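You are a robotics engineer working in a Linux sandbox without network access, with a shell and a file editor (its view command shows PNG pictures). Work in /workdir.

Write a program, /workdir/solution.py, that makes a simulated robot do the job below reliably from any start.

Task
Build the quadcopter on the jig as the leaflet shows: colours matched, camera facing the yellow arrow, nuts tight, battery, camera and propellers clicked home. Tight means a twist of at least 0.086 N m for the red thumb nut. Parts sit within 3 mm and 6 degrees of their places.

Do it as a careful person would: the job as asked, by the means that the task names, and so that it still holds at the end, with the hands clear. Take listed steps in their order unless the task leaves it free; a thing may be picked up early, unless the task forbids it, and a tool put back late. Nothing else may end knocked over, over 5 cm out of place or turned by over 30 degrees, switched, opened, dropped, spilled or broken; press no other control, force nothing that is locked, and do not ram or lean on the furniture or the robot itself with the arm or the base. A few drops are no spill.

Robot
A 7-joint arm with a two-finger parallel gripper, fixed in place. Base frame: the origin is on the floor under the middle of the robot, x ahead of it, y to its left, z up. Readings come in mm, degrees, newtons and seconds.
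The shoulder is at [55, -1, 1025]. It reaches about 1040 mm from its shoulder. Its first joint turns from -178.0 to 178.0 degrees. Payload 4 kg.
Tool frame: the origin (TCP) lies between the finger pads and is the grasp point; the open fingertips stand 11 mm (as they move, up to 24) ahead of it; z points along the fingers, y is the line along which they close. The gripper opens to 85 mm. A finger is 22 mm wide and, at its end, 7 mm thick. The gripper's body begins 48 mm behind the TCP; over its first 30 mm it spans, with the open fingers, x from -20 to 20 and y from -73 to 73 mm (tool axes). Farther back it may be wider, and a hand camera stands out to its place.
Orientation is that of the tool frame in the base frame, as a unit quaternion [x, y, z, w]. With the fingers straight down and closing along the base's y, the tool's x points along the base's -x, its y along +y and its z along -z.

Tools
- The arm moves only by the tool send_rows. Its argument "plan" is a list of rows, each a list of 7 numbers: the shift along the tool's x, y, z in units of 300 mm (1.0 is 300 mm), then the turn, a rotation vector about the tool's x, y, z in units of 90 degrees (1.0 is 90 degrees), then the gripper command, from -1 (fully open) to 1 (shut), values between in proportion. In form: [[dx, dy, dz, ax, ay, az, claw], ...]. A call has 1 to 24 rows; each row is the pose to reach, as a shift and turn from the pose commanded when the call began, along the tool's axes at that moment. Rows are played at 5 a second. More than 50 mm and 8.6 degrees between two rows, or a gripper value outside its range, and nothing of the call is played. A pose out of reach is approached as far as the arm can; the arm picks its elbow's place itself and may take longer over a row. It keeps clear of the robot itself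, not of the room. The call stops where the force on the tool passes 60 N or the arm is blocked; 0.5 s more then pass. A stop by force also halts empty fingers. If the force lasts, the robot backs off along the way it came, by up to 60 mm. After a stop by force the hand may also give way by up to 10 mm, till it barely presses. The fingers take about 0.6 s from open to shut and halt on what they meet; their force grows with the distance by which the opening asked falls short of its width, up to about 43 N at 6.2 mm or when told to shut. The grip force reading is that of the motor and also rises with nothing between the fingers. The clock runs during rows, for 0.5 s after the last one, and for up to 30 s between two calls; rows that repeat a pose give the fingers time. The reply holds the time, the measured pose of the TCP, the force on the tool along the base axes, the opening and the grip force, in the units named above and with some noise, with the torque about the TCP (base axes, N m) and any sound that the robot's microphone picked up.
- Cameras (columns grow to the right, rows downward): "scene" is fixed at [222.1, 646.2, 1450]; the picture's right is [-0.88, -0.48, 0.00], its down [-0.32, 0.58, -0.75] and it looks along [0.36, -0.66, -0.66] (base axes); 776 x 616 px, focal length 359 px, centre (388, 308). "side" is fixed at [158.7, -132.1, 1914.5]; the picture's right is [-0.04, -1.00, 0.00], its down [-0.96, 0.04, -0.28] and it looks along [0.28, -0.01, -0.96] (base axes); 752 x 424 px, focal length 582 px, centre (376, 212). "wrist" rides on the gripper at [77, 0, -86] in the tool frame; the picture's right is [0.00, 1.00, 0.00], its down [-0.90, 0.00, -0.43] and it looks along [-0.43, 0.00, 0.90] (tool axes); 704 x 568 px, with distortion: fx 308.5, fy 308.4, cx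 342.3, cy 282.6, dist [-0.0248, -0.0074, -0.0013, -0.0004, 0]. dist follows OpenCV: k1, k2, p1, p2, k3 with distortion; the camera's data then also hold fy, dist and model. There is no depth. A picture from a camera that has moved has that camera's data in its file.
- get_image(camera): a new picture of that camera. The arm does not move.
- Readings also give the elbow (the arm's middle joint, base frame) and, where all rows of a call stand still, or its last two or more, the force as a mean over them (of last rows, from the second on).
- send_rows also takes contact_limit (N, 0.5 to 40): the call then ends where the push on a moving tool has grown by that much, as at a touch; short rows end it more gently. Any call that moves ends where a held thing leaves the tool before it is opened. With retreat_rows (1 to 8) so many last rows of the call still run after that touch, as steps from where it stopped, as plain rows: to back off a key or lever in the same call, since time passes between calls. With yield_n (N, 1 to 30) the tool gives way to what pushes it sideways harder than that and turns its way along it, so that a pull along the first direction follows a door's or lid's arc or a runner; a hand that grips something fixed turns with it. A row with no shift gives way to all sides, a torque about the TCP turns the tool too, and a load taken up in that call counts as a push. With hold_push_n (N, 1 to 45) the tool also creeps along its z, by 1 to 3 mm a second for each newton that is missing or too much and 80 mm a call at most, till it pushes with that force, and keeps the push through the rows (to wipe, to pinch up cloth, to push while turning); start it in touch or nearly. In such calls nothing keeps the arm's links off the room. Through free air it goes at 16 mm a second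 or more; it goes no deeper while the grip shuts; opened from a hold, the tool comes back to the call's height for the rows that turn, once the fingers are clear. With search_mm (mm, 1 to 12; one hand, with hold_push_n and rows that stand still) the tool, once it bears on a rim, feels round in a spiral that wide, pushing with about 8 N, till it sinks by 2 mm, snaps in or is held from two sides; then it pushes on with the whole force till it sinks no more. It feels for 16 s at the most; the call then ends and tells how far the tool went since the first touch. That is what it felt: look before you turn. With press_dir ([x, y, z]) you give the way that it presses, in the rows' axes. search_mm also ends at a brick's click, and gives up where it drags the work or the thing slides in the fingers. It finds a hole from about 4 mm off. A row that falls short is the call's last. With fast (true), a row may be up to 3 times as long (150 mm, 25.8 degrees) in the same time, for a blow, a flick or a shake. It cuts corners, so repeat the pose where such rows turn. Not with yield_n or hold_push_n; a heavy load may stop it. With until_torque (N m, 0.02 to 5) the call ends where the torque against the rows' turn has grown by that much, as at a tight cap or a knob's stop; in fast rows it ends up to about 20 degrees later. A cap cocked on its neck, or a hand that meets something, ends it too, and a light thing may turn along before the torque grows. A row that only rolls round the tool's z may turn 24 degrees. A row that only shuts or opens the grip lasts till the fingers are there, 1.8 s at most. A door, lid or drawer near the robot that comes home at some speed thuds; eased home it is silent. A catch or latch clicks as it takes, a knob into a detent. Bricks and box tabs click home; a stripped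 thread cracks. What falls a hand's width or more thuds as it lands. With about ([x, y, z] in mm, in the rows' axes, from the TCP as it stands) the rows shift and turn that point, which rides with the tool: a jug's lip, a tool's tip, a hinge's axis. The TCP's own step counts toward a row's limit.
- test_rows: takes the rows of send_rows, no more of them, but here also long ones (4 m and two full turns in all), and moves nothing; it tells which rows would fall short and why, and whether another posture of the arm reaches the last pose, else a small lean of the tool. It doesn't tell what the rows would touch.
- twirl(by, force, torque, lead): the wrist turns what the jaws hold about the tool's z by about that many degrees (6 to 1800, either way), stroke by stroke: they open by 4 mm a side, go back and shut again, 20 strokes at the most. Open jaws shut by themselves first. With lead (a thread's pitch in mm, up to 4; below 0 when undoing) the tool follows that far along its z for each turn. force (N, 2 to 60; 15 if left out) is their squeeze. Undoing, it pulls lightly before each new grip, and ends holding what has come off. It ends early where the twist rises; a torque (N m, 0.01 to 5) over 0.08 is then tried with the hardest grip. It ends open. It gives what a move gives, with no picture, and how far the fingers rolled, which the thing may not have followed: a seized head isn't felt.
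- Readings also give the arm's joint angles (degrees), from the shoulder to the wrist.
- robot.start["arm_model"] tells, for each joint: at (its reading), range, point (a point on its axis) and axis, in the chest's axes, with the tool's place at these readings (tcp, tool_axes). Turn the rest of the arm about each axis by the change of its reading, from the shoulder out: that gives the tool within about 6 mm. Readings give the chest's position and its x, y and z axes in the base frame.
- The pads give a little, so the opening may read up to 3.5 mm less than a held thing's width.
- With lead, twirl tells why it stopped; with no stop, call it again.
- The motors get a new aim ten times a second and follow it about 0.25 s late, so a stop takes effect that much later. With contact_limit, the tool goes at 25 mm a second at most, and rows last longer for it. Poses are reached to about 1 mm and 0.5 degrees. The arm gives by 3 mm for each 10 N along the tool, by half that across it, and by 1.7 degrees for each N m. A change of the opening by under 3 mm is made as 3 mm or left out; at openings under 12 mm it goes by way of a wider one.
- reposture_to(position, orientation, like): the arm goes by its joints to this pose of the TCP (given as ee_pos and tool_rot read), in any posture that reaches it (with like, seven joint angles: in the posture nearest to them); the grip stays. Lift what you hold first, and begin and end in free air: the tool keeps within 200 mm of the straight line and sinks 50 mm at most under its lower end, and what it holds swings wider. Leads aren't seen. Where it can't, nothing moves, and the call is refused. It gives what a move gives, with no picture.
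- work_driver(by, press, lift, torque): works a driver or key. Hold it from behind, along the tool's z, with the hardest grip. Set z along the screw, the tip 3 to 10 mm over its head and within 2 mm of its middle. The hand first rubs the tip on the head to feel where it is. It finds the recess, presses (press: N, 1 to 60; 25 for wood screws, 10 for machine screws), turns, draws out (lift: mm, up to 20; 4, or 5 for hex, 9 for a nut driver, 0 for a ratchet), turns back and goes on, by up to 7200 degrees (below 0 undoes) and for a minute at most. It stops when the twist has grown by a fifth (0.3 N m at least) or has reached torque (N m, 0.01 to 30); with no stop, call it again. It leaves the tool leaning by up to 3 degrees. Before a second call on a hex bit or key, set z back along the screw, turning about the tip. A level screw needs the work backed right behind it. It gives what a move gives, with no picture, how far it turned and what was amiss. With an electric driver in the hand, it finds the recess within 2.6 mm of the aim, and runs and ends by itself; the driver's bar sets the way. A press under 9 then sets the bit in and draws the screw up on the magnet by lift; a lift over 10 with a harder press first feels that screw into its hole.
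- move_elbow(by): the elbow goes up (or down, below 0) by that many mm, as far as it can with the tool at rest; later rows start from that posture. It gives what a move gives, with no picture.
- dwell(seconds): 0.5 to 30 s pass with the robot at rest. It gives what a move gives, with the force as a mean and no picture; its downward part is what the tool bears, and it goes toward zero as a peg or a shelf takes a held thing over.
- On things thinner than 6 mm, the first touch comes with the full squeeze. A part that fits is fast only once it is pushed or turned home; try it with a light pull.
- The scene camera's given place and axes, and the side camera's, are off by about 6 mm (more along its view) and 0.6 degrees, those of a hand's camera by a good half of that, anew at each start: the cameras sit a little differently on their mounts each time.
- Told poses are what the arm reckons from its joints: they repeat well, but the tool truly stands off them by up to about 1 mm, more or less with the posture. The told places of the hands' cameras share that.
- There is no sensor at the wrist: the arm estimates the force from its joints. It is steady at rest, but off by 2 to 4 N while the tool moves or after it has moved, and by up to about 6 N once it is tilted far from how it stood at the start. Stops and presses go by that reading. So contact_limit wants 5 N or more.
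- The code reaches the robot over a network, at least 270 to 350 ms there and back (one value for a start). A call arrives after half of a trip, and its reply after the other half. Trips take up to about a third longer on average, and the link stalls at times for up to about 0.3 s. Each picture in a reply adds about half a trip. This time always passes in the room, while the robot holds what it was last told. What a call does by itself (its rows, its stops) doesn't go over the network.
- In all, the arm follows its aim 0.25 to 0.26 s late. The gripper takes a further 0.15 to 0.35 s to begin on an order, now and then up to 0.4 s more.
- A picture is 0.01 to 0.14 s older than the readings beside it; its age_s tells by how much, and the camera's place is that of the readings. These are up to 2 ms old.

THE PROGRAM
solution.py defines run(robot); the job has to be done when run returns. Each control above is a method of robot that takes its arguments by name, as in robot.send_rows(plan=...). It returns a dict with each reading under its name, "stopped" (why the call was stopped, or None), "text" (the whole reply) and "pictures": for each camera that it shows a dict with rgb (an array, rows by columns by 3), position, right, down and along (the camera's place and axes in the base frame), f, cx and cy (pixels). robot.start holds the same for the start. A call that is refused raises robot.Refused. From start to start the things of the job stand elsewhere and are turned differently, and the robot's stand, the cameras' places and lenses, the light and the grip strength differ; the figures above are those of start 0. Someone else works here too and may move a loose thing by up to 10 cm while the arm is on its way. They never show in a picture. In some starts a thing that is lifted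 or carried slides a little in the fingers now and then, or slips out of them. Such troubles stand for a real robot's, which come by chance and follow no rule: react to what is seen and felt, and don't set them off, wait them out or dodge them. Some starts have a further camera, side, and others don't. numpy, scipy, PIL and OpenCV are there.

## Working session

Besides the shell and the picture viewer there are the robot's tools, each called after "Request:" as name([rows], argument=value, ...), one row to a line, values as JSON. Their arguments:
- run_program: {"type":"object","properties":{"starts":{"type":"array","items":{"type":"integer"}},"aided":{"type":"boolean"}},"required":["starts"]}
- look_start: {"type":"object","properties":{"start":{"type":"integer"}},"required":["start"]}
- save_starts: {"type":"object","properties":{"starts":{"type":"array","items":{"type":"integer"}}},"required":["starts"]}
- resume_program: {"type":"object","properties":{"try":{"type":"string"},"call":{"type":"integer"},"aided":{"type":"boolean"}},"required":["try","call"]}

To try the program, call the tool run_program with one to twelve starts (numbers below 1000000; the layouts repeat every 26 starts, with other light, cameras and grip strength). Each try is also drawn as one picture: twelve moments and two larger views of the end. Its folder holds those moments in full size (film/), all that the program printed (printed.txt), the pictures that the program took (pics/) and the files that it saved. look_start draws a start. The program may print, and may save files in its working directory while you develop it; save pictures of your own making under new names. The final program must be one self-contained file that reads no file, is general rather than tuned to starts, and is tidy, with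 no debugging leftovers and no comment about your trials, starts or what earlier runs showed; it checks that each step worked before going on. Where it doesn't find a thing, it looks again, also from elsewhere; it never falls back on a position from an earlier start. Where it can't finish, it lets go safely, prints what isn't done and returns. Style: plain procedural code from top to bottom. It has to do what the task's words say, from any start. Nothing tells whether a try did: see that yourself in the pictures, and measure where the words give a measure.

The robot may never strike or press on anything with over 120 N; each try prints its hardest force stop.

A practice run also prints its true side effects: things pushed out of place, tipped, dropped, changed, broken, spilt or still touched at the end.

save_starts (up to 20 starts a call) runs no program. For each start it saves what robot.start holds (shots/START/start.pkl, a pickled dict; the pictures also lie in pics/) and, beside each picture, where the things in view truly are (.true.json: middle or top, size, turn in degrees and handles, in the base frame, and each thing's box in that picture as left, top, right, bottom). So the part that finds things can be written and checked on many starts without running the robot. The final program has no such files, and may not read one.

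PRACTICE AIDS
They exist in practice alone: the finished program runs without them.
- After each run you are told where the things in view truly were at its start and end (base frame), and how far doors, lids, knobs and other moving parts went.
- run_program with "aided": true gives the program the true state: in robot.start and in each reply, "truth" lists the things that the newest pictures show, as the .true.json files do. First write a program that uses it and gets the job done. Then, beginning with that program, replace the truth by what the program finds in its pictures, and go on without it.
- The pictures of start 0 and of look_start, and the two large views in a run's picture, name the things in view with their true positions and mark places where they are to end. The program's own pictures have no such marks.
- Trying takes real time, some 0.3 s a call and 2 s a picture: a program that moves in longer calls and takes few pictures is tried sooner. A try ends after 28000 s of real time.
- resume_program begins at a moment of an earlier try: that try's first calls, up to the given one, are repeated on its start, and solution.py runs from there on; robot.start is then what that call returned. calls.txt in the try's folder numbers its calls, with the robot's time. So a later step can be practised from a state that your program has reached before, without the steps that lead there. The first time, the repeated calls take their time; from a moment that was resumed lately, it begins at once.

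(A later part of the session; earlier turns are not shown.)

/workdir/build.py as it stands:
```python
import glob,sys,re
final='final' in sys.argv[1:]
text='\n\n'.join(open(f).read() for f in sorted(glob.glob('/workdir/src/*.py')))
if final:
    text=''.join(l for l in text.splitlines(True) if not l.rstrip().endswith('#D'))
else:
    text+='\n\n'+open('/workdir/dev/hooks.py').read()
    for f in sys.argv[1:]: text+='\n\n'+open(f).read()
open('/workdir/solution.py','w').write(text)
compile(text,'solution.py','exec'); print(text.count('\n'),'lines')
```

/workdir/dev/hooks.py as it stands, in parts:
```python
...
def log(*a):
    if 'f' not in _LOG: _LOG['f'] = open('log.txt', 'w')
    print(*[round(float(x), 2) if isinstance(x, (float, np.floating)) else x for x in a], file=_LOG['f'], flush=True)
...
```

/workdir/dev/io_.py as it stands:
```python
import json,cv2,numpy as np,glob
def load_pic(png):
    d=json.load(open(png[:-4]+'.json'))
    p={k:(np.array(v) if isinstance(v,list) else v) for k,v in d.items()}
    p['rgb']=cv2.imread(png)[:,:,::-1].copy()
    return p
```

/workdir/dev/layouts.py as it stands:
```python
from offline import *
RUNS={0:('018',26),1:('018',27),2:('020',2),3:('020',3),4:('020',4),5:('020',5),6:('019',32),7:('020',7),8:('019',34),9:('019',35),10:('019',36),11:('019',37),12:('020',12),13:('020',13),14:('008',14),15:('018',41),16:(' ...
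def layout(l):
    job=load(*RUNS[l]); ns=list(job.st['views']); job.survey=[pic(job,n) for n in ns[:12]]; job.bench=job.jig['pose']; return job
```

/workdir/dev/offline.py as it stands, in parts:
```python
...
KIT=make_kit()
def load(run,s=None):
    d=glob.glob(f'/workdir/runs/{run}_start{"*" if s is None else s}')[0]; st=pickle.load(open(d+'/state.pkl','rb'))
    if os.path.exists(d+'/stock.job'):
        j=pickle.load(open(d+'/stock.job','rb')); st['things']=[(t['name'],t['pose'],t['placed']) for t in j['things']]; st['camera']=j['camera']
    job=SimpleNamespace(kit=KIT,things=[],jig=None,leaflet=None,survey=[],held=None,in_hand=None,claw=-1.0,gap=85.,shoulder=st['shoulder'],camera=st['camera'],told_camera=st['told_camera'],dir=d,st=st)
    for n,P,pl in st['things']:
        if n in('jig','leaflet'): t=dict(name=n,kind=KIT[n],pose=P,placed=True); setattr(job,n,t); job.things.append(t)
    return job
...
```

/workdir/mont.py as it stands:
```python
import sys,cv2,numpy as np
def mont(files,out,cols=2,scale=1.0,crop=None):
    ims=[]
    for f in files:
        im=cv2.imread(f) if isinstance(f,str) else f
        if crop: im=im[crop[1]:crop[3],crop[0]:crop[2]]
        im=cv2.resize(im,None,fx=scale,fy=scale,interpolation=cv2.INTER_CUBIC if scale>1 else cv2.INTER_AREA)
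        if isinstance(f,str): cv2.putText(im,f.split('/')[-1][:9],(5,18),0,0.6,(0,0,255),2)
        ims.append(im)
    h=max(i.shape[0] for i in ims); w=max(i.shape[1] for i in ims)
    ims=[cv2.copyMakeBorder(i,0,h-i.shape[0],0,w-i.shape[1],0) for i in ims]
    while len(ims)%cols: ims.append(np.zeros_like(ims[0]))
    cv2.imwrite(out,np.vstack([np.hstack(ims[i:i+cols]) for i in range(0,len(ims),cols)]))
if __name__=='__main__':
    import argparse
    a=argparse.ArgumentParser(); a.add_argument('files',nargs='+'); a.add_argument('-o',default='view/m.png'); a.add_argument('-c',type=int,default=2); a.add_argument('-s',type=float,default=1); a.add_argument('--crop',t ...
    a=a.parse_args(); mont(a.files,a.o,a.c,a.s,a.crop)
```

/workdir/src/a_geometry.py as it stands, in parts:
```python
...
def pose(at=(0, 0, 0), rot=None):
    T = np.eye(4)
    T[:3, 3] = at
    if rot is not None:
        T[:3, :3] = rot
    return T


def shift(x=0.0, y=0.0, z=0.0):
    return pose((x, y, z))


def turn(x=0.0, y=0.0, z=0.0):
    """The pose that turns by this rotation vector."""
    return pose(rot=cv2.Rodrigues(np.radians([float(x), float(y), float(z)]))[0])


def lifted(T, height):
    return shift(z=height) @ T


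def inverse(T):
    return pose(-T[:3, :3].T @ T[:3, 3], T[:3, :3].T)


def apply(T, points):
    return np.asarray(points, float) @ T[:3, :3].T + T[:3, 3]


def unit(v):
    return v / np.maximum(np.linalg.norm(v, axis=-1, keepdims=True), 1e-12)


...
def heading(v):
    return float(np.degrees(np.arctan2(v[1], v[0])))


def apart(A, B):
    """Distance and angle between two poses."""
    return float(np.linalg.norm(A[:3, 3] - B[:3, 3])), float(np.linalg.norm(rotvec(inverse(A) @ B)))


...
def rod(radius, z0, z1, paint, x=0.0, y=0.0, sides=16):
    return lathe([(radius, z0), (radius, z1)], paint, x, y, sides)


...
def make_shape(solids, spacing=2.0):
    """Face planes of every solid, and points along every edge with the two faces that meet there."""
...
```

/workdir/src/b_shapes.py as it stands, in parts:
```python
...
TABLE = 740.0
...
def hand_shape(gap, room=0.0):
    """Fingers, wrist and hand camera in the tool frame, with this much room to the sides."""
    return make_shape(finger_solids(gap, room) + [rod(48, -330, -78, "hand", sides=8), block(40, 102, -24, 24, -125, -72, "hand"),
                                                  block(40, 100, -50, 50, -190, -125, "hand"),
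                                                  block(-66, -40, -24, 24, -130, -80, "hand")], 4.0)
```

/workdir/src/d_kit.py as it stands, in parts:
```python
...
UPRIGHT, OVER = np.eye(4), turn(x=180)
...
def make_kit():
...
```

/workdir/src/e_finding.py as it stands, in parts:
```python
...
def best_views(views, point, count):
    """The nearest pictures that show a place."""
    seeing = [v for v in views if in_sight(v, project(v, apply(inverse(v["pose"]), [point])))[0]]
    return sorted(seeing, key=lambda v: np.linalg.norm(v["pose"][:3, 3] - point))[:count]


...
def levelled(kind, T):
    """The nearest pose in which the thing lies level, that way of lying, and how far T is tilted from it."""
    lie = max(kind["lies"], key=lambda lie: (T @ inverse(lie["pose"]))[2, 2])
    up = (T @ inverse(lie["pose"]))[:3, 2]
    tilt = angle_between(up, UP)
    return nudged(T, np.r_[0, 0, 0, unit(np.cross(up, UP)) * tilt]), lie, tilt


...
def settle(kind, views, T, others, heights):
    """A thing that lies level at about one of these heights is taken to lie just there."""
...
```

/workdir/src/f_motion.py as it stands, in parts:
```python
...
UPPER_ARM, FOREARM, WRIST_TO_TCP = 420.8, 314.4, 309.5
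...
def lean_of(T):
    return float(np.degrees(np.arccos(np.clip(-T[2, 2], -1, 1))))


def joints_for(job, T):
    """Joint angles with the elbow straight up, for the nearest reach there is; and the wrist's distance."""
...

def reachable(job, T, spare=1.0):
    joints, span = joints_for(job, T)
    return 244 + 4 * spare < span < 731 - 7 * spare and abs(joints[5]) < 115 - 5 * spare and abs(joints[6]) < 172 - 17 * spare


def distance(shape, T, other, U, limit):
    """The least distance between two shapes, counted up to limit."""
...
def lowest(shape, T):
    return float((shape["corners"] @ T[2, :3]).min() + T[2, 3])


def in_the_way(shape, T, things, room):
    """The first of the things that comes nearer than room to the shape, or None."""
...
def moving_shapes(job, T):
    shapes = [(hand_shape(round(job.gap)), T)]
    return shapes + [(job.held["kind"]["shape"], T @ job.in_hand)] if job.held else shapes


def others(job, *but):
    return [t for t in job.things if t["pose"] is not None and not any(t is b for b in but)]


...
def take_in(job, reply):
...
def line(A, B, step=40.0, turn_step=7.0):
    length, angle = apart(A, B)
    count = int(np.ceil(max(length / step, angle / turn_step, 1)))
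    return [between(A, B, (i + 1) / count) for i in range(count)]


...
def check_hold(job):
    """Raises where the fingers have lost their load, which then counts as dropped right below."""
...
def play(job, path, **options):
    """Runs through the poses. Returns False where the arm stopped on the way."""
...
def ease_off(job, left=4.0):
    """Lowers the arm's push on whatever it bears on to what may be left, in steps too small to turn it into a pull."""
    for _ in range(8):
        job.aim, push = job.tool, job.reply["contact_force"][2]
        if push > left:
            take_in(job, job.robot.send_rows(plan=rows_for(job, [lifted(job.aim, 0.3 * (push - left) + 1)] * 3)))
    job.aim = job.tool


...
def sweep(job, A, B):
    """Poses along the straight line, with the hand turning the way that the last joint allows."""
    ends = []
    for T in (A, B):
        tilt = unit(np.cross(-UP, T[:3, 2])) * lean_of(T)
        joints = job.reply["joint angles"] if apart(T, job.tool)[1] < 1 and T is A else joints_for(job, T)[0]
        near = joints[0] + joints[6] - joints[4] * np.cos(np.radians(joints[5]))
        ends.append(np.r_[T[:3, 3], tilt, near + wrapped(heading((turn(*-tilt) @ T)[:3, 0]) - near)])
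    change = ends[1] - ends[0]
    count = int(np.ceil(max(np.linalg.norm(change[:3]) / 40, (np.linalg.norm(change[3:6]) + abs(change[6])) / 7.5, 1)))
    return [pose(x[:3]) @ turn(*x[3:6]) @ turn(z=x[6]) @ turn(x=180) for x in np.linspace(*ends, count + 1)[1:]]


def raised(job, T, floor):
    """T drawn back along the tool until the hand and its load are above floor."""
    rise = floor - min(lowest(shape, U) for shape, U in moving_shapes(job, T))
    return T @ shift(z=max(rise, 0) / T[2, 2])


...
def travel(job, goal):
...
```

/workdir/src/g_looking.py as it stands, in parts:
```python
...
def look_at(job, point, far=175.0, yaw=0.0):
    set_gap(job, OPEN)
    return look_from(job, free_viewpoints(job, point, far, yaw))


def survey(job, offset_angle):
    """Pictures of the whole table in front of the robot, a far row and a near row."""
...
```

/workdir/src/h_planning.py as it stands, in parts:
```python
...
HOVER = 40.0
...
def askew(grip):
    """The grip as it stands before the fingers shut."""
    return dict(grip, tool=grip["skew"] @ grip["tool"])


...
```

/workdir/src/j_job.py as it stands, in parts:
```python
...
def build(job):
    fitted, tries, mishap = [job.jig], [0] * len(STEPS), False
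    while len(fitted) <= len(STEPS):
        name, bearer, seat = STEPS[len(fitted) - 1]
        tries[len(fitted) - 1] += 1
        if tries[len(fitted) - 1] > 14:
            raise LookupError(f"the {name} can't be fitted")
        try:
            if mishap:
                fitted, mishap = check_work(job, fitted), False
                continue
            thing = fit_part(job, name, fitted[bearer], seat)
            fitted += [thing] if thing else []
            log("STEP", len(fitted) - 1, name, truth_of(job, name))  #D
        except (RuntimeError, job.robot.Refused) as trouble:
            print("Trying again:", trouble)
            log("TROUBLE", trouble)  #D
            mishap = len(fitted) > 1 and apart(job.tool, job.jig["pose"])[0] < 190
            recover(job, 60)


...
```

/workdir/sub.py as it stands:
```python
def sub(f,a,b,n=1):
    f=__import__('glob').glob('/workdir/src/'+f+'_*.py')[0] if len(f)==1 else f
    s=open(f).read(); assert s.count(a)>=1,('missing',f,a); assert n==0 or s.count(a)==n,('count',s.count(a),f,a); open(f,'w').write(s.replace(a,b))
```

View /workdir/view/a.png

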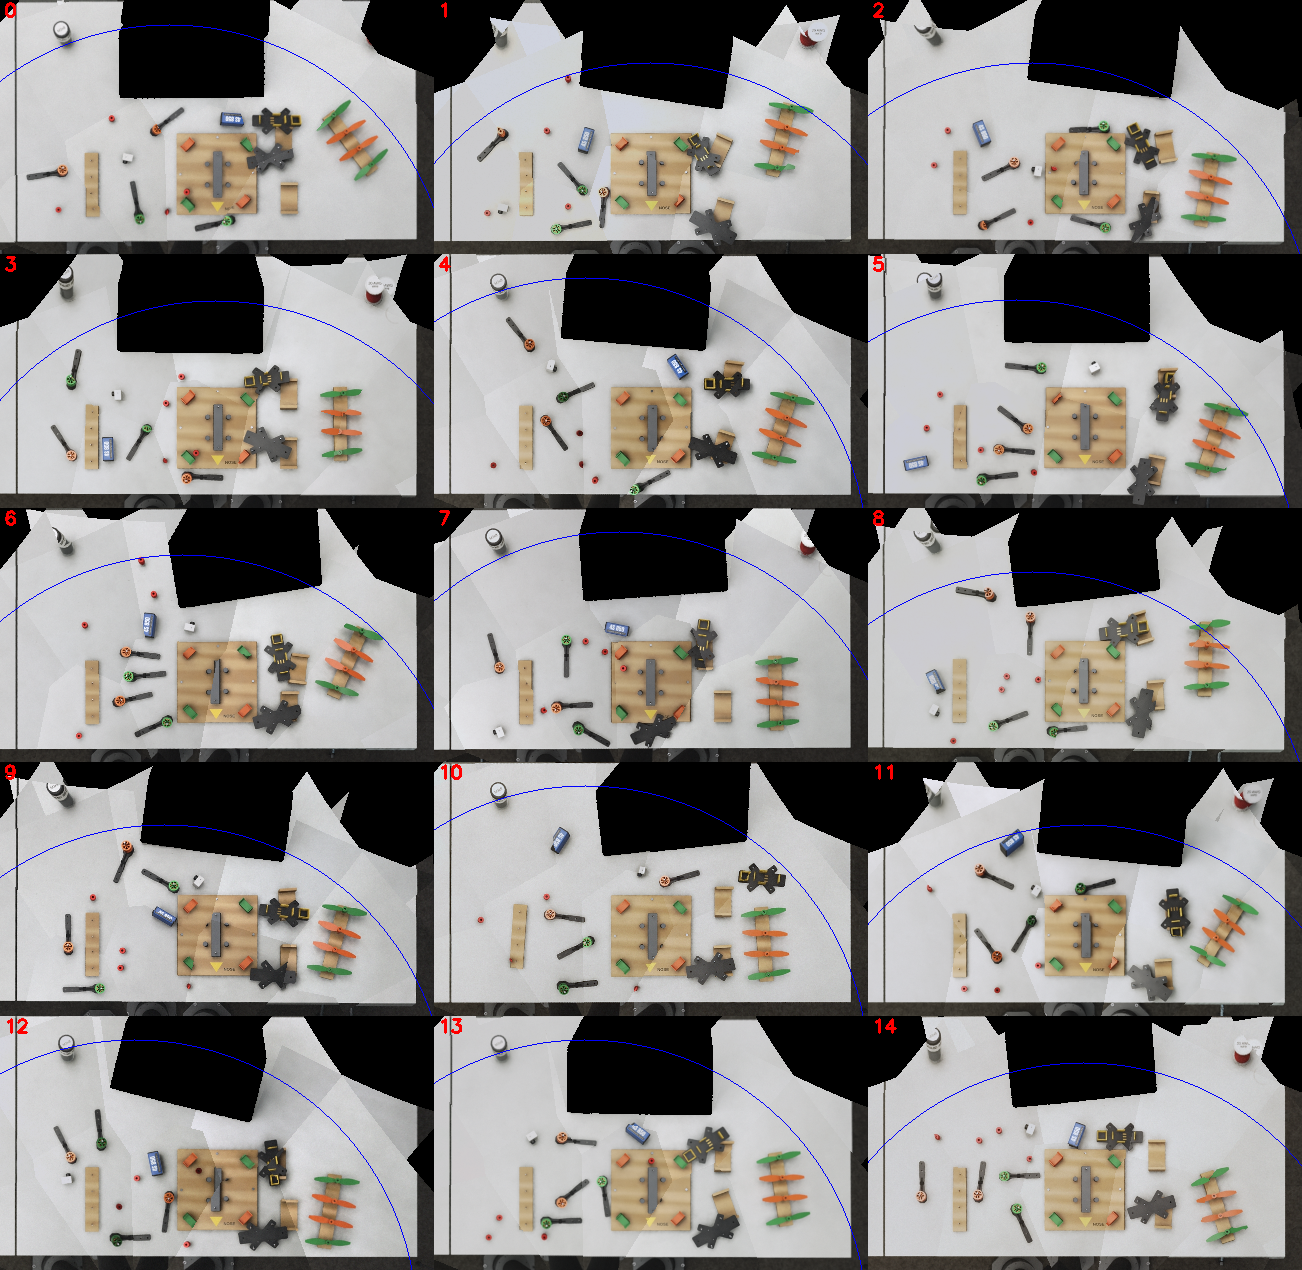

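View /workdir/view/b.png

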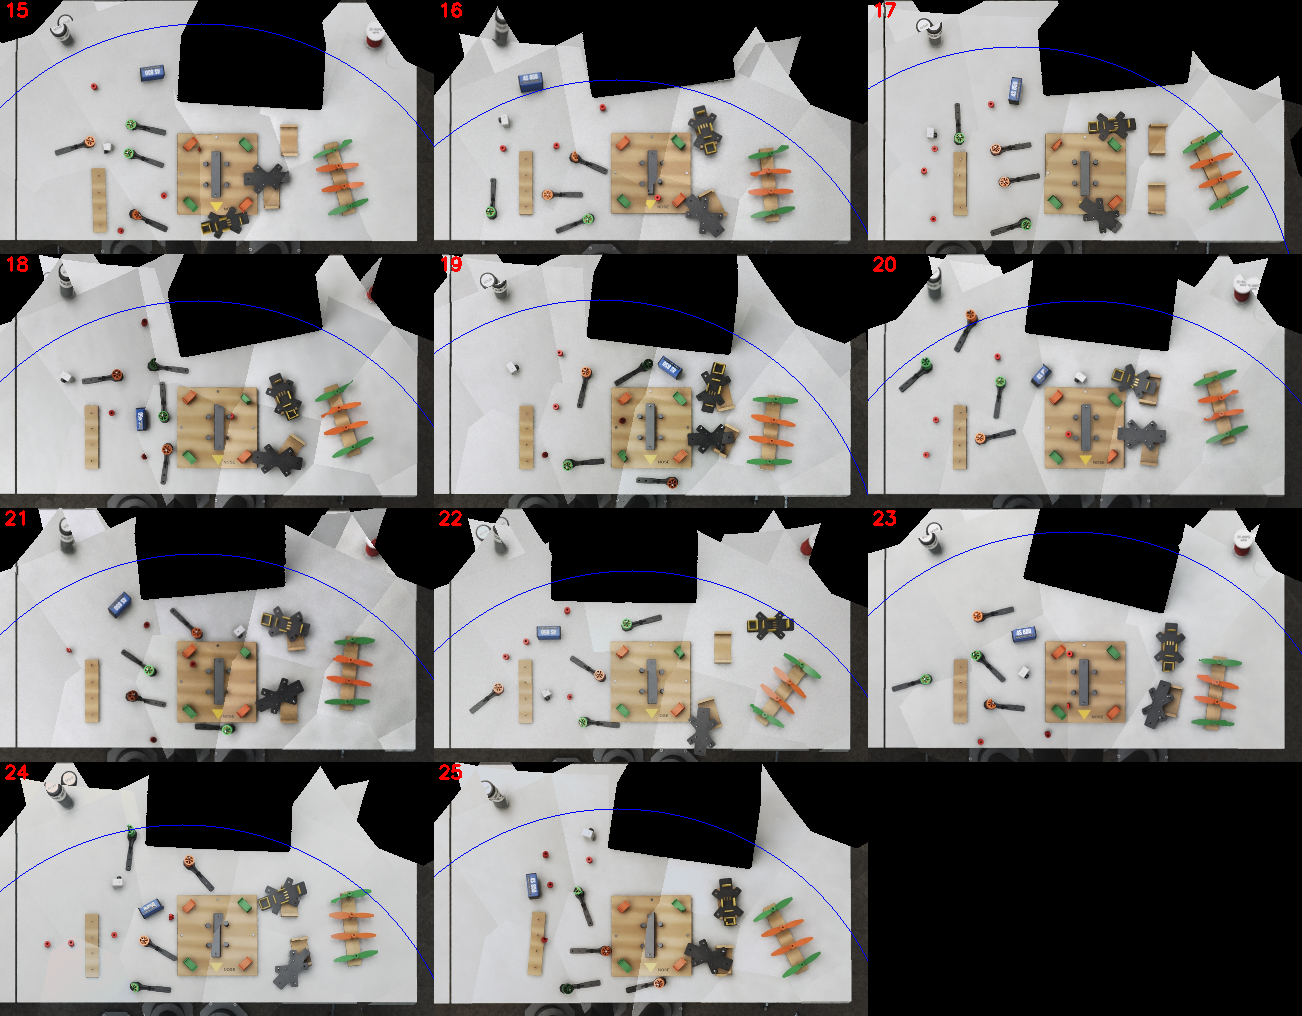

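```bash
cd /workdir && cat > dev/dry.py <<'E'
# dry.py MODE seeds [layouts] : kinematic dry run of the planner. MODE plain | moved | dropped
from layouts import *
import devfit, collections
G=devfit._G; mode=sys.argv[1]; seeds=eval(sys.argv[2]); Ls=[int(x) for x in sys.argv[3:] if x.isdigit()] or range(26); verbose='v' in sys.argv
if not verbose: G['log']=lambda *a: None
G['truth_of']=lambda *a: ''
CAN=make_shape([rod(28,0,90,'dark')],4.0)
def play_(job,path,**o):
    for T in path:
        q=joints_for(job,T)[0]; job.bend=min(job.bend,q[5])
        for c in job.cans: job.near=min(job.near,distance(hand_shape(round(job.gap)),T,CAN,c,30))
        job.leaf=min(job.leaf,distance(hand_shape(round(job.gap)),T,job.leaflet['kind']['shape'],job.leaflet['pose'],30))
    job.aim=job.tool=path[-1]; job.reply={'joint angles':q,'contact_force':[0,0,0],'stopped':None}; return True
def set_gap_(job,g): job.gap=min(g,85) if g else job.gap
def inspect_(job,t):
    if not look_at(job,t['pose'][:3,3],175+t['kind']['shape']['radius']/3): raise RuntimeError('no viewpoint '+t['name'])
    t['views']=best_views(job.survey,t['pose'][:3,3],2)
def pick_(job,t,grip):
    at=t['pose']@askew(grip)['tool']; travel(job,at@shift(z=-HOVER)); job.gap=grip['open']; play_(job,line(job.aim,at)); job.gap=grip['gap']
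    job.held,job.grip,job.in_hand=t,grip,inverse(grip['tool']); job.picks.append((t['name'],round(lean_of(at)),round(apart(grip['skew'],UPRIGHT)[1]))); play_(job,line(job.aim,lifted(job.aim,30)))
def let_(job,gap):
    job.held['pose']=job.tool@job.in_hand; job.held=None; job.gap=min(gap,85); play_(job,line(job.aim,job.aim@shift(z=-HOVER)))
def put_(job,goal):
    t=job.held; travel(job,lifted(goal@inverse(job.in_hand),25)); play_(job,[goal@inverse(job.in_hand)]); let_(job,job.grip['open']); t['pose']=lifted(t['pose'],TABLE-lowest(t['kind']['shape'],t['pose'])); job.asides.append(t['name'])
def lower_(job,base,seat):
    travel(job,lifted(base['pose']@seat@inverse(job.in_hand),job.held['kind']['entry']+12)); play_(job,[base['pose']@seat@inverse(job.in_hand)]); job.clicked=bool(job.held['kind']['proud'])
def screw_(job,goal): let_(job,28); return True
def sits_(job,t,base,seat,*a): t['pose']=base['pose']@seat; look_at(job,t['pose'][:3,3]); return True
def recover_(job,h):
    if job.held: job.held=None
def unwind_(job): job.trouble['unwind']+=1; play_(job,[home(job)])
def print_(*a):
    if verbose: print(*a)
    job.trouble[' '.join(map(str,a[1:]))]+=1
G.update(play=play_,set_gap=set_gap_,look=lambda job:1,inspect=inspect_,pick_up=pick_,let_go=let_,put_down=put_,lower_onto=lower_,click_home=lambda job:None,screw_home=screw_,sits=sits_,recover=recover_,check_work=lambda job,f:f,print=print_,unwind=unwind_)
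for l in Ls:
  base=layout(l); st=base.st
  first=st['things'] if os.path.exists(base.dir+'/stock.job') or l==14 else next(v['things'] for v in st['views'].values() if len(v['things'])>3)
  for seed in seeds:
    job=SimpleNamespace(**vars(base)); job.things=[base.jig,base.leaflet]; job.robot=SimpleNamespace(Refused=RuntimeError); job.clicked=False
    job.things+=[dict(name=n,kind=KIT[n],pose=P,placed=False,dropped=False,tried=[],views=[]) for n,P,_ in first if n not in('jig','leaflet')]
    rng=np.random.default_rng(seed*100+l); J=job.jig['pose']
    for t in job.things[2:]:
        if t['pose'] is None: print(l,'missing',t['name']); continue
        t['pose']=settle(t['kind'],[],t['pose'],[],t['kind']['heights'])
        if mode!='plain' and rng.random()<0.5:
            for _ in range(50):
                a=rng.uniform(0,6.28); p=t['pose'][:3,3]+100*rng.random()**.5*np.array([np.cos(a),np.sin(a),0]); p[2]=TABLE
                lie=levelled(t['kind'],t['pose'])[1] if mode=='moved' else t['kind']['lies'][rng.integers(len(t['kind']['lies']))]
                T=pose(p)@turn(z=rng.uniform(0,360))@lie['pose']; b=apply(inverse(J),p)
                if np.linalg.norm((p-job.shoulder)[:2])<840 and b[1]<185 and abs(b[0])<570 and not in_the_way(t['kind']['shape'],T,others(job,t),2): t['pose']=T; break
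    job.cans=[J@shift(x,-400,-9.7) for x in(452,-465)]; job.near=job.leaf=30; job.bend=90; job.picks=[]; job.asides=[]; job.trouble=collections.Counter()
    play_(job,[job.survey[-1]['tool']]); t0=time.time(); res='ok'
    try: build(job)
    except LookupError as e:
        res='FAIL '+str(e); n=str(e).split('the ')[1].split(" can")[0] if 'the ' in str(e) else ''
        for t in others(job):
            if t['name']==n and not t['placed']: res+=' %s r%d up%s'%(apply(inverse(J),t['pose'][:3,3]).round(),np.linalg.norm((t['pose'][:3,3]-job.shoulder)[:2]),t['pose'][:3,2].round(1))
    if res!='ok' or mode=='plain' or job.near<10 or verbose: print(l,seed,res,'%ds'%(time.time()-t0),'can %d leaf %d bend %d'%(job.near,job.leaf,job.bend),'aside',[a[:8] for a in job.asides],dict(job.trouble) or '',flush=True)
E
(python dev/dry.py plain [0] $(seq 0 12) > /tmp/a.txt 2>&1 & python dev/dry.py plain [0] $(seq 13 25) > /tmp/b.txt 2>&1; wait); cat /tmp/a.txt /tmp/b.txt | cut -c1-220
```

```text
0 0 ok 27s can 30 leaf 16 bend -36 aside ['nut', 'nut'] 
1 0 ok 21s can 30 leaf 14 bend 18 aside ['camera'] 
2 0 ok 35s can 30 leaf 30 bend 12 aside ['nut', 'nut', 'camera'] 
3 0 ok 25s can 30 leaf 24 bend 7 aside ['nut', 'camera'] {'the nut was in the way': 1}
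4 0 ok 35s can 30 leaf 18 bend -54 aside [] 
5 0 ok 28s can 30 leaf 28 bend 7 aside ['camera'] 
6 0 ok 11s can 30 leaf 16 bend 12 aside [] 
7 0 ok 17s can 30 leaf 30 bend -44 aside ['camera'] 
8 0 ok 25s can 30 leaf 19 bend 3 aside [] 
9 0 ok 28s can 30 leaf 18 bend 11 aside ['camera'] 
10 0 ok 39s can 30 leaf 14 bend -64 aside ['camera'] 
11 0 FAIL the battery can't be fitted [ 219. -266.    3.] r813 up[ 0. -0.  1.] 21s can 30 leaf 30 bend 16 aside [] {'there is no way to move the battery': 14}
12 0 ok 34s can 30 leaf 30 bend 10 aside ['nut'] {'the nut was in the way': 1}
13 0 ok 21s can 30 leaf 30 bend -44 aside ['deck', 'nut'] {'the deck was in the way': 1}
14 0 FAIL no plate is to be seen 0s can 30 leaf 30 bend 27 aside [] 
15 0 FAIL the nut can't be fitted [ 366. -258.   -2.] r731 up[-0. -0.  1.] [291. 170.  -2.] r336 up[ 0. -0. -1.] 40s can 30 leaf 19 bend 7 aside ['nut'] {'the nut was in the way': 1, 'no free way': 14}
16 0 ok 24s can 30 leaf 14 bend 20 aside ['nut', 'camera', 'camera'] {'the nut was in the way': 1}
17 0 ok 21s can 30 leaf 14 bend -49 aside [] 
18 0 ok 23s can 30 leaf 19 bend 14 aside ['nut', 'camera', 'camera'] {'the nut was in the way': 1}
19 0 ok 25s can 30 leaf 26 bend -46 aside [] 
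20 0 ok 26s can 30 leaf 30 bend 17 aside ['nut', 'camera'] {'the nut was in the way': 1}
21 0 FAIL the nut can't be fitted [444. -91.  -3.] r679 up[0. 0. 1.] [ 213. -166.   -3.] r651 up[ 0. -0.  1.] [162.  14.  -1.] r465 up[ 0.5 -0.9  0. ] 58s can 30 leaf 30 bend 12 aside ['nut', 'nut', 'nut', 'nut', 'nut', 
22 0 ok 20s can 30 leaf 13 bend -22 aside [] 
23 0 ok 44s can 30 leaf 29 bend -41 aside ['nut', 'camera'] {'the nut was in the way': 1}
24 0 ok 30s can 30 leaf 16 bend 12 aside ['nut', 'nut'] 
25 0 FAIL the camera can't be fitted [ 186. -297.    0.] r769 up[ 0.5 -0.9  0. ] 45s can 30 leaf 30 bend 9 aside [] {'there is no way to move the camera': 14}
```

```bash
cd /workdir && (python dev/dry.py plain [0] 21 v | cut -c1-150 | sed -n 12,40p > /tmp/a.txt 2>&1 & python dev/dry.py plain [0] 15 v | cut -c1-150 | sed -n 12,28p > /tmp/b.txt 2>&1; wait); cat /tmp/a.txt /tmp/b.txt; grep stock runs/020_start21/log.txt | cut -c1-100
```

```text
TROUBLE the nut was in the way
plan orange arm 0.16 1498 ((44.0, 0, 17.9), 2.5, 0, 0, 0, 11.0, 0.0, -180)
STEP 5 orange arm 
plan deck 0.68 1499 ((0, 0, 7.5), 2.5, 10, 0, 0, 8.0, 0.0, -180)
STEP 6 deck 
plan nut 0.82 416 ((0, 0, 2.3), 2.5, 0, 0, 0, 8.0, 4.0, -60)
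STEP 7 nut 
plan nut inf 1500 None
plan nut inf 1500 None
plan nut inf 1500 None
plan nut inf 1500 None
plan nut inf 1500 None
plan nut inf 1500 None
plan nut inf 1500 None
plan nut inf 1500 None
plan nut 1.19 1092 ((0, 0, 2.3), 2.5, 5, 5, 0, 6.7, 0.0, 90)
STEP 7 nut 
plan nut inf 1500 None
plan nut inf 1500 None
plan nut inf 1222 None
plan nut inf 1222 None
plan nut inf 1225 None
plan nut inf 1225 None
plan nut inf 1225 None
plan nut inf 1225 None
plan nut 0.56 1356 ((0, 0, 2.3), 2.5, 0, 0, 0, 7.3, 0.0, 90)
STEP 7 nut 
plan nut inf 1500 None
plan nut inf 1500 None
TROUBLE the nut was in the way
plan orange arm 0.77 1494 ((44.0, 0, 17.9), 2.5, 0, 0, 0, 11.0, 0.0, 0)
STEP 5 orange arm 
plan deck 2.08 1497 ((0, 0, 7.5), 2.5, 15, 15, 0, 8.0, 0.0, -180)
STEP 6 deck 
plan nut 1.14 406 ((0, 0, 2.3), 2.5, 0, 0, 0, 8.0, 4.0, -60)
STEP 7 nut 
plan nut 0.86 574 ((0, 0, 2.3), 2.5, 0, 0, 0, 8.0, -3.0, -45)
STEP 8 nut 
plan nut inf 1500 None
plan nut inf 1500 None
plan nut inf 1500 None
plan nut inf 1500 None
plan nut inf 1500 None
plan nut inf 1500 None
plan nut inf 1500 None
plan nut inf 1500 None
stock green propeller 0.89 [793.37  89.9  760.14]
stock green propeller 0.77 [659.86 -23.73 762.27]
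stock orange propeller 0.9 [705.29  12.94 761.68]
stock orange propeller 0.84 [749.93  51.13 759.91]
stock green arm 0.76 [300.23 498.41 743.36]
stock green arm 0.55 [329.18 200.48 744.25]
stock orange arm 0.71 [235.47 404.78 742.96]
stock orange arm 0.71 [483.89 481.4  743.57]
stock battery 0.52 [375.81 655.94 756.71]
stock nut 0.73 [175.36 669.27 745.07]
stock nut 0.77 [408.77 379.74 756.54]
stock nut 0.71 [391.82 560.94 749.09]
stock nut 0.57 [167.38 307.45 749.9 ]
stock deck 0.41 [686.66 268.52 757.74]
stock plate 0.68 [527.15 131.54 755.04]
stock camera 0.6 [576.88 357.62 756.21]
SAVED stock 42
```

```bash
cd /workdir && cat > /tmp/t.py <<'E'
import sys; sys.path.insert(0,'/workdir/dev')
from layouts import *
job=layout(21)
def near(T):
    q,s=joints_for(job,T); return q.round(),round(s),reachable(job,T)
for r in (400,500,600):
  for yaw in range(0,360,30):
    # hand leans 40 deg, tool z heading = radial+yaw, camera on top
    T=pose(job.shoulder*(1,1,0))@shift(r,0,760)@turn(z=yaw)@turn(y=-40)@turn(x=180)
    print(r,yaw,*near(T), end=' | ' if yaw%60==0 else '\n')
E
python /tmp/t.py | sed 's/  */ /g; s/\. / /g'
```

```text
400 0 [ 0 52 0 153 -0 -65 0.] 203 False | 400 30 [-24 48 0 144 44 -48 13.] 250 True
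400 60 [-30 47 0 126 -82 40 170.] 348 False | 400 90 [-26 51 0 107 -46 53 155.] 448 True
400 120 [-19 57 0 89 -27 69 157.] 529 False | 400 150 [-10 61 0 76 -13 81 166.] 582 False
400 180 [ -0 63 0 72 -0 86 -180.] 600 False | 400 210 [ 10 61 0 76 13 81 -166.] 582 False
400 240 [ 19 57 0 89 27 69 -157.] 529 False | 400 270 [ 26 51 0 107 46 53 -155.] 448 True
400 300 [ 30 47 0 126 82 40 -170.] 348 False | 400 330 [ 24 48 0 144 -44 -48 -13.] 250 True
500 0 [ 0 47 0 134 -0 -41 0.] 302 True | 500 30 [-17 47 0 127 53 -36 -7.] 344 True
500 60 [-23 51 0 109 -73 42 149.] 437 True | 500 90 [-22 57 0 87 -43 61 142.] 539 True
500 120 [-16 66 0 65 -27 82 148.] 624 True | 500 150 [ -8 73 0 45 -14 99 161.] 680 False
500 180 [ -0 77 0 36 -0 107 -180.] 699 False | 500 210 [ 8 73 0 45 14 99 -161.] 680 False
500 240 [ 16 66 0 65 27 82 -148.] 624 True | 500 270 [ 22 57 0 87 43 61 -142.] 539 True
500 300 [ 23 51 0 109 73 42 -149.] 437 True | 500 330 [ 17 47 0 127 -53 -36 7.] 344 True
600 0 [ 0 49 0 116 -0 -25 0.] 402 True | 600 30 [-13 51 0 108 70 -28 -32.] 440 True
600 60 [-19 57 0 89 -62 45 129.] 530 True | 600 90 [-18 66 0 62 -40 71 128.] 633 True
600 120 [-14 82 0 23 -28 103 134.] 721 True | 600 150 [ -7 92 0 0 -17 124 152.] 779 False
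600 180 [ -0 92 0 0 -0 128 -180.] 799 False | 600 210 [ 7 92 0 0 17 124 -152.] 779 False
600 240 [ 14 82 0 23 28 103 -134.] 721 True | 600 270 [ 18 66 0 62 40 71 -128.] 633 True
600 300 [ 19 57 0 89 62 45 -129.] 530 True | 600 330 [ 13 51 0 108 -70 -28 32.] 440 True
```

```bash
cd /workdir && python - <<'E'
from sub import sub
sub('f','''def reachable(job, T, spare=1.0):''','''def tool_for(job, joints):
    swing, lift, _, elbow, twist, bend, roll = joints
    return (pose(job.shoulder) @ turn(z=swing) @ turn(y=lift) @ shift(z=UPPER_ARM) @ turn(y=elbow) @ shift(z=FOREARM)
            @ turn(z=-twist) @ turn(y=bend) @ shift(z=WRIST_TO_TCP) @ turn(z=180 - roll))


def reachable(job, T, spare=1.0):''')
s=open('src/f_motion.py').read()
a=s.index('def raised(')
s=s[:a]+'''def swing(job, A, B):
    """Poses along the way on which all joints turn evenly."""
    first, last = joints_for(job, A)[0], joints_for(job, B)[0]
    count = int(np.ceil(np.abs(last - first).max() / 5))
    stops = [A] + [tool_for(job, joints) for joints in np.linspace(first, last, count + 1)[1:-1]] + [B]
    return [T for U, V in zip(stops, stops[1:]) for T in line(U, V, 45.0, 8.0)]


def raised(job, T, floor):
    """T drawn back along the tool until the hand and its load are above floor."""
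    rise = floor - min(lowest(shape, U) for shape, U in moving_shapes(job, T))
    return T @ shift(z=max(rise, 0) / T[2, 2])


def midway(job, bearing, height):
    """The upright tool over the near part of the table."""
    return pose(job.shoulder * (1, 1, 0)) @ turn(z=bearing) @ shift(440, 0, TABLE + height) @ turn(x=180)


def route(job, goal):
    """A low way to the goal that is clear of all known things and doesn't flip the wrist, if need be by the middle of the table."""
    obstacles = others(job, job.held)
    for room in (12, 3, -1):
        for floor in TABLE + np.array([45, 60, 80, 120, 180, 280]):
            start, end = raised(job, job.aim, floor), raised(job, goal, floor)
            middle = raised(job, midway(job, heading(unit(start[:3, 3] - job.shoulder) + unit(end[:3, 3] - job.shoulder)), 0), floor)
            for way, stops in itertools.product((sweep, swing), ([start, end], [start, middle, end])):
                across = [T for A, B in zip(stops, stops[1:]) for T in way(job, A, B)]
                path = line(job.aim, start) + across + line(end, goal)
                joints = np.array([joints_for(job, T)[0] for T in [start] + across])
                flips = (np.abs(np.diff(joints[:, 5])) > 25).any()
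                fine = (T for A, B in zip([start] + across, across) for T in line(A, B, 15.0, 8.0))
                if not flips and all(reachable(job, T, 0) for T in path[2:]) and not any(
                        lowest(shape, U) < floor - 15 or in_the_way(shape, U, obstacles, room)
                        for T in fine for shape, U in moving_shapes(job, T)):
                    return path
    return None


def unwind(job):
    """Takes the hand high over the table, and the arm back to its usual posture."""
    start, home = raised(job, job.aim, TABLE + 60), midway(job, heading(job.aim[:3, 3] - job.shoulder), 300)
    play(job, line(job.aim, start) + line(start, pose(home[:3, 3], start[:3, :3])))
    take_in(job, job.robot.reposture_to(position=home[:3, 3].tolist(), orientation=Rotation.from_matrix(home[:3, :3]).as_quat().tolist(),
                                        like=joints_for(job, home)[0].tolist()))
    job.aim = job.tool
    check_hold(job)


def travel(job, goal):
    path = route(job, goal) if abs(job.reply["joint angles"][4]) < 110 else None
    if path is None:
        unwind(job)
        path = route(job, goal)
    if path is None:
        raise RuntimeError("no free way")
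    for first in range(0, len(path), 18):
        if not play(job, path[first:first + 18]):
            raise RuntimeError(f"the arm stopped on its way: {job.reply['stopped']}")
        if abs(job.reply["joint angles"][2]) > 25:
            take_in(job, job.robot.move_elbow(by=150))
'''
open('src/f_motion.py','w').write(s)
sub('dev/dry.py','[home(job)]','[midway(job,heading(job.aim[:3,3]-job.shoulder),300)]')
E
cat > dev/r_unwind.py <<'E'
def run(robot):
    import pickle
    st = pickle.load(open('/workdir/runs/019_start36/state.pkl','rb'))
    job = SimpleNamespace(robot=robot, kit=make_kit(), things=[], jig=None, leaflet=None, survey=[], held=None, in_hand=None, claw=-1.0, clicked=False, shoulder=st['shoulder'], camera=st['camera'], told_camera=st['told_camera'])
    job.things = [dict(name=n, kind=job.kit[n], pose=P, placed=pl) for n, P, pl in st['things']]
    take_in(job, robot.dwell(seconds=0.5)); job.aim = job.tool
    unwind(job); log(job.reply['text'])
    base = pose(job.shoulder*(1,1,0))
    def P(b, r, z, yaw, lean, spin=0): return base @ turn(z=b) @ shift(r,0,z) @ turn(z=yaw) @ turn(y=-lean) @ turn(x=180) @ turn(z=spin)
    for T in (P(0,520,830,0,45), P(-7,500,830,0,12), P(0,560,830,20,45), P(10,560,830,90,45), P(0,560,830,-30,45), P(10,560,830,-90,45), P(0,500,830,30,40), P(20,300,830,0,0,90), P(0,560,830,15,50,60), P(0,450,830,0,0,-120)):
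        try: travel(job, T); log('nominal', joints_for(job, T)[0].round())
        except (RuntimeError, robot.Refused) as e: log('TROUBLE', e)
E
python build.py dev/r_unwind.py; python - <<'E'
import sys; sys.path.insert(0,'/workdir/dev')
from layouts import *
job=layout(21)
for q in ([10,40,0,100,-60,50,120],[-30,20,0,120,40,-30,-100]): print(joints_for(job,tool_for(job,q))[0].round(2))
E
grep -n "" runs/019_start36/calls.txt | sed -n 355,360p
```

```text
1671 lines
[ 10.  40.   0. 100. -60.  50. 120.]
[ -30.   20.    0.  120.   40.  -30. -100.]
355:355 777.7 s get_image
356:356 779.2 s send_rows
357:357 780.2 s send_rows
358:358 781.6 s send_rows
359:359 782.6 s send_rows
360:360 784.0 s send_rows
```

Request:
resume_program(try="019_start36", call=356)

```text
start 36: the program ran to its end; ended at 888 s after 28 calls; force stops 0; side effects: none; picture: runs/022_start36/film.png
truly, at the start (base frame, mm): studded bottom plate middle [364.0, -371.0, 763.0], turned -170.0 degrees; green motor arm middle [315.0, 27.0, 758.0], turned 95.0 degrees; orange motor arm middle [632.0, -280.0, 758.0], turned 106.0 degrees; green motor arm middle [424.0, 31.0, 758.0], turned -63.0 degrees; orange motor arm middle [516.0, 66.0, 758.0], turned 82.0 degrees; top deck middle [631.0, -527.0, 746.0], turned 174.0 degrees; red thumb nut middle [304.0, -151.0, 747.0], turned -160.0 degrees; red thumb nut middle [507.0, 318.0, 747.0], turned 120.0 degrees; red thumb nut middle [575.0, 119.0, 747.0], turned 179.0 degrees; red thumb nut middle [388.0, 226.0, 755.0], turned -153.0 degrees; blue flight battery middle [740.0, 77.0, 753.0], turned 57.0 degrees; white nose camera middle [649.0, -166.0, 750.0], turned 158.0 degrees; green two-blade propeller middle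 [347.0, -538.0, 764.0], turned -82.0 degrees; orange two-blade propeller middle [405.0, -534.0, 764.0], turned -89.0 degrees; green two-blade propeller middle [520.0, -525.0, 764.0], turned -84.0 degrees; orange two-blade propeller middle [463.0, -529.0, 764.0], turned -91.0 degrees
truly, at the end (base frame, mm): studded bottom plate middle [461.0, -195.0, 770.0], turned -90.0 degrees; green motor arm middle [514.0, -248.0, 781.0], turned -45.0 degrees; orange motor arm middle [407.0, -248.0, 781.0], turned -135.0 degrees; green motor arm middle [407.0, -142.0, 781.0], turned 135.0 degrees; orange motor arm middle [513.0, -141.0, 781.0], turned 46.0 degrees; top deck middle [461.0, -195.0, 774.0], turned -90.0 degrees; red thumb nut middle [431.0, -165.0, 778.0], turned 134.0 degrees; red thumb nut middle [507.0, 318.0, 747.0], turned 120.0 degrees; red thumb nut middle [602.0, -9.0, 747.0], turned 111.0 degrees; red thumb nut middle [388.0, 226.0, 755.0], turned -153.0 degrees; blue flight battery middle [740.0, 77.0, 753.0], turned 57.0 degrees; white nose camera middle [649.0, -166.0, 750.0], turned 158.0 degrees; green two-blade propeller middle [347.0, -538.0, 764.0], turned -82.0 degrees; orange two-blade propeller middle [405.0, -534.0, 764.0], turned -89.0 degrees; green two-blade propeller middle [520.0, -525.0, 764.0], turned -84.0 degrees; orange two-blade propeller middle [463.0, -529.0, 764.0], turned -91.0 degrees
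```

```bash
cd /workdir && cut -c1-260 runs/022_start36/log.txt | sed -E 's/F \[[^]]*\] gap [0-9. ]*//'
```

```text
   . 0 run<<module><_run_code 781.9 [559.5, -62.5, 828.5] q [-31, 40, -35, 105, -141, -35, 153]  
   . 1 unwind<run 784.2 [496.6, -55.4, 1039.5] q [-61, 30, -81, 96, -144, -70, 153]  
   . 2 unwind<run<<module> 798.3 [497.1, -54.9, 1039.8] q [-8, 18, -1, 85, 0, 76, 0]  
clock: 798.3
ee_pos: [497.1, -54.9, 1039.8]
tool_rot: [0.998, -0.062, 0.002, 0.0]
contact_force: [-2.5, -1.3, -0.3]
moment: [0.04, -0.26, 0.05]
finger_gap: 85.3
gripper_force: 0.0
joint angles: [-7.8, 18.5, -0.7, 85.2, 0.2, 76.1, 0.0]
elbow: [192.1, -23.1, 1424.0]
chest position: [0.1, 0.1, 1024.7]
chest axes: [[1.0, 0.0, 0.0], [0.0, 1.0, 0.0], [0.0, 0.0, 1.0]]
   . 3 travel<run 801.6 [579.2, 0.2, 829.7] q [-2, 37, -3, 134, -2, -36, 2]  
nominal [  0.  37.   0. 134.  -0. -36.   0.]
   . 4 travel<run 804.0 [555.5, -60.7, 830.0] q [-7, 34, 1, 107, 0, 27, 1]  
nominal [ -7.  34.   0. 106.   0.  28.   0.]
   . 5 travel<run 807.6 [618.9, 0.6, 829.9] q [-28, 42, -23, 122, 24, -22, 10]  
nominal [-12.  40.   0. 123.  46. -31. -18.]
   . 6 unwind<travel 810.9 [499.2, -0.4, 1039.3] q [-95, 22, -97, 126, 17, 16, 11]  
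   . 7 unwind<travel<run 816.2 [499.8, 0.3, 1040.1] q [0, 18, 0, 85, 0, 76, 0]  
   . 8 travel<run 820.6 [594.5, 83.0, 861.5] q [-26, 55, -30, 75, -13, 66, 97]  
   . 9 travel<run<<module> 822.2 [594.1, 82.7, 861.1] q [-18, 52, -13, 75, -28, 69, 106]  
   . 10 travel<run 823.9 [610.6, 97.5, 829.5] q [-21, 60, -19, 71, -27, 69, 123]  
nominal [-11.  58.   0.  71. -43.  76. 132.]
   . 11 travel<run 828.4 [580.4, 21.6, 934.8] q [-3, 26, 4, 98, -22, 44, 58]  
   . 12 travel<run 832.8 [597.0, 13.5, 855.9] q [54, 45, 51, 122, -9, -6, -43]  
   . 13 travel<run<<module> 836.7 [597.6, 13.2, 856.1] q [28, 36, 12, 121, -74, -27, 29]  
   . 14 travel<run 837.7 [619.9, 0.2, 829.9] q [24, 41, 10, 119, -66, -27, 23]  
nominal [ 16.  41.   0. 118. -68. -34.  28.]
   . 15 travel<run 842.3 [602.4, 148.9, 882.9] q [39, 56, 7, 64, -145, -83, 54]  
   . 16 travel<run 843.5 [611.1, 97.2, 829.9] q [36, 58, 9, 72, -144, -72, 52]  
nominal [  31.   58.    0.   71.   43.   76. -132.]
   . 17 unwind<travel 846.1 [493.8, 76.7, 1040.3] q [41, 29, 7, 86, -143, -87, 57]  
   . 18 unwind<travel<run 859.9 [493.4, 76.8, 1039.8] q [10, 18, 0, 85, 0, 76, 0]  
   . 19 travel<run 864.4 [614.7, -80.5, 860.6] q [-15, 32, -6, 117, 26, -4, 8]  
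   . 20 travel<run 866.4 [559.3, -0.6, 830.0] q [-42, 42, -35, 125, 40, -11, 9]  
   . 21 travel<run<<module> 868.3 [559.4, -0.5, 830.0] q [-33, 38, -21, 126, 60, -18, -14]  
nominal [-17.  36.   0. 126.  69. -30. -26.]
   . 22 travel<run 872.3 [340.7, 102.5, 830.8] q [32, 21, 15, 131, -11, 29, -78]  
nominal [ 20.  21.   0. 131.   0.  28. -90.]
   . 23 travel<run 875.8 [620.3, -0.8, 830.3] q [-28, 45, -24, 127, 13, -34, -41]  
nominal [-11.  42.   0. 128.  30. -41. -67.]
   . 24 travel<run 880.2 [555.6, -0.4, 830.1] q [-29, 37, -35, 115, 48, 18, 12]  
   . 25 travel<run<<module> 882.4 [555.9, -0.3, 830.2] q [-19, 34, -20, 115, 17, 14, 40]  
   . 26 travel<run 885.8 [509.2, 0.7, 830.4] q [-25, 41, -39, 102, 33, 49, 90]  
   . 27 travel<run<<module> 887.8 [510.0, 0.5, 830.5] q [-8, 35, -12, 103, 10, 43, 111]  
nominal [  0.  34.   0. 103.   0.  42. 120.]
```

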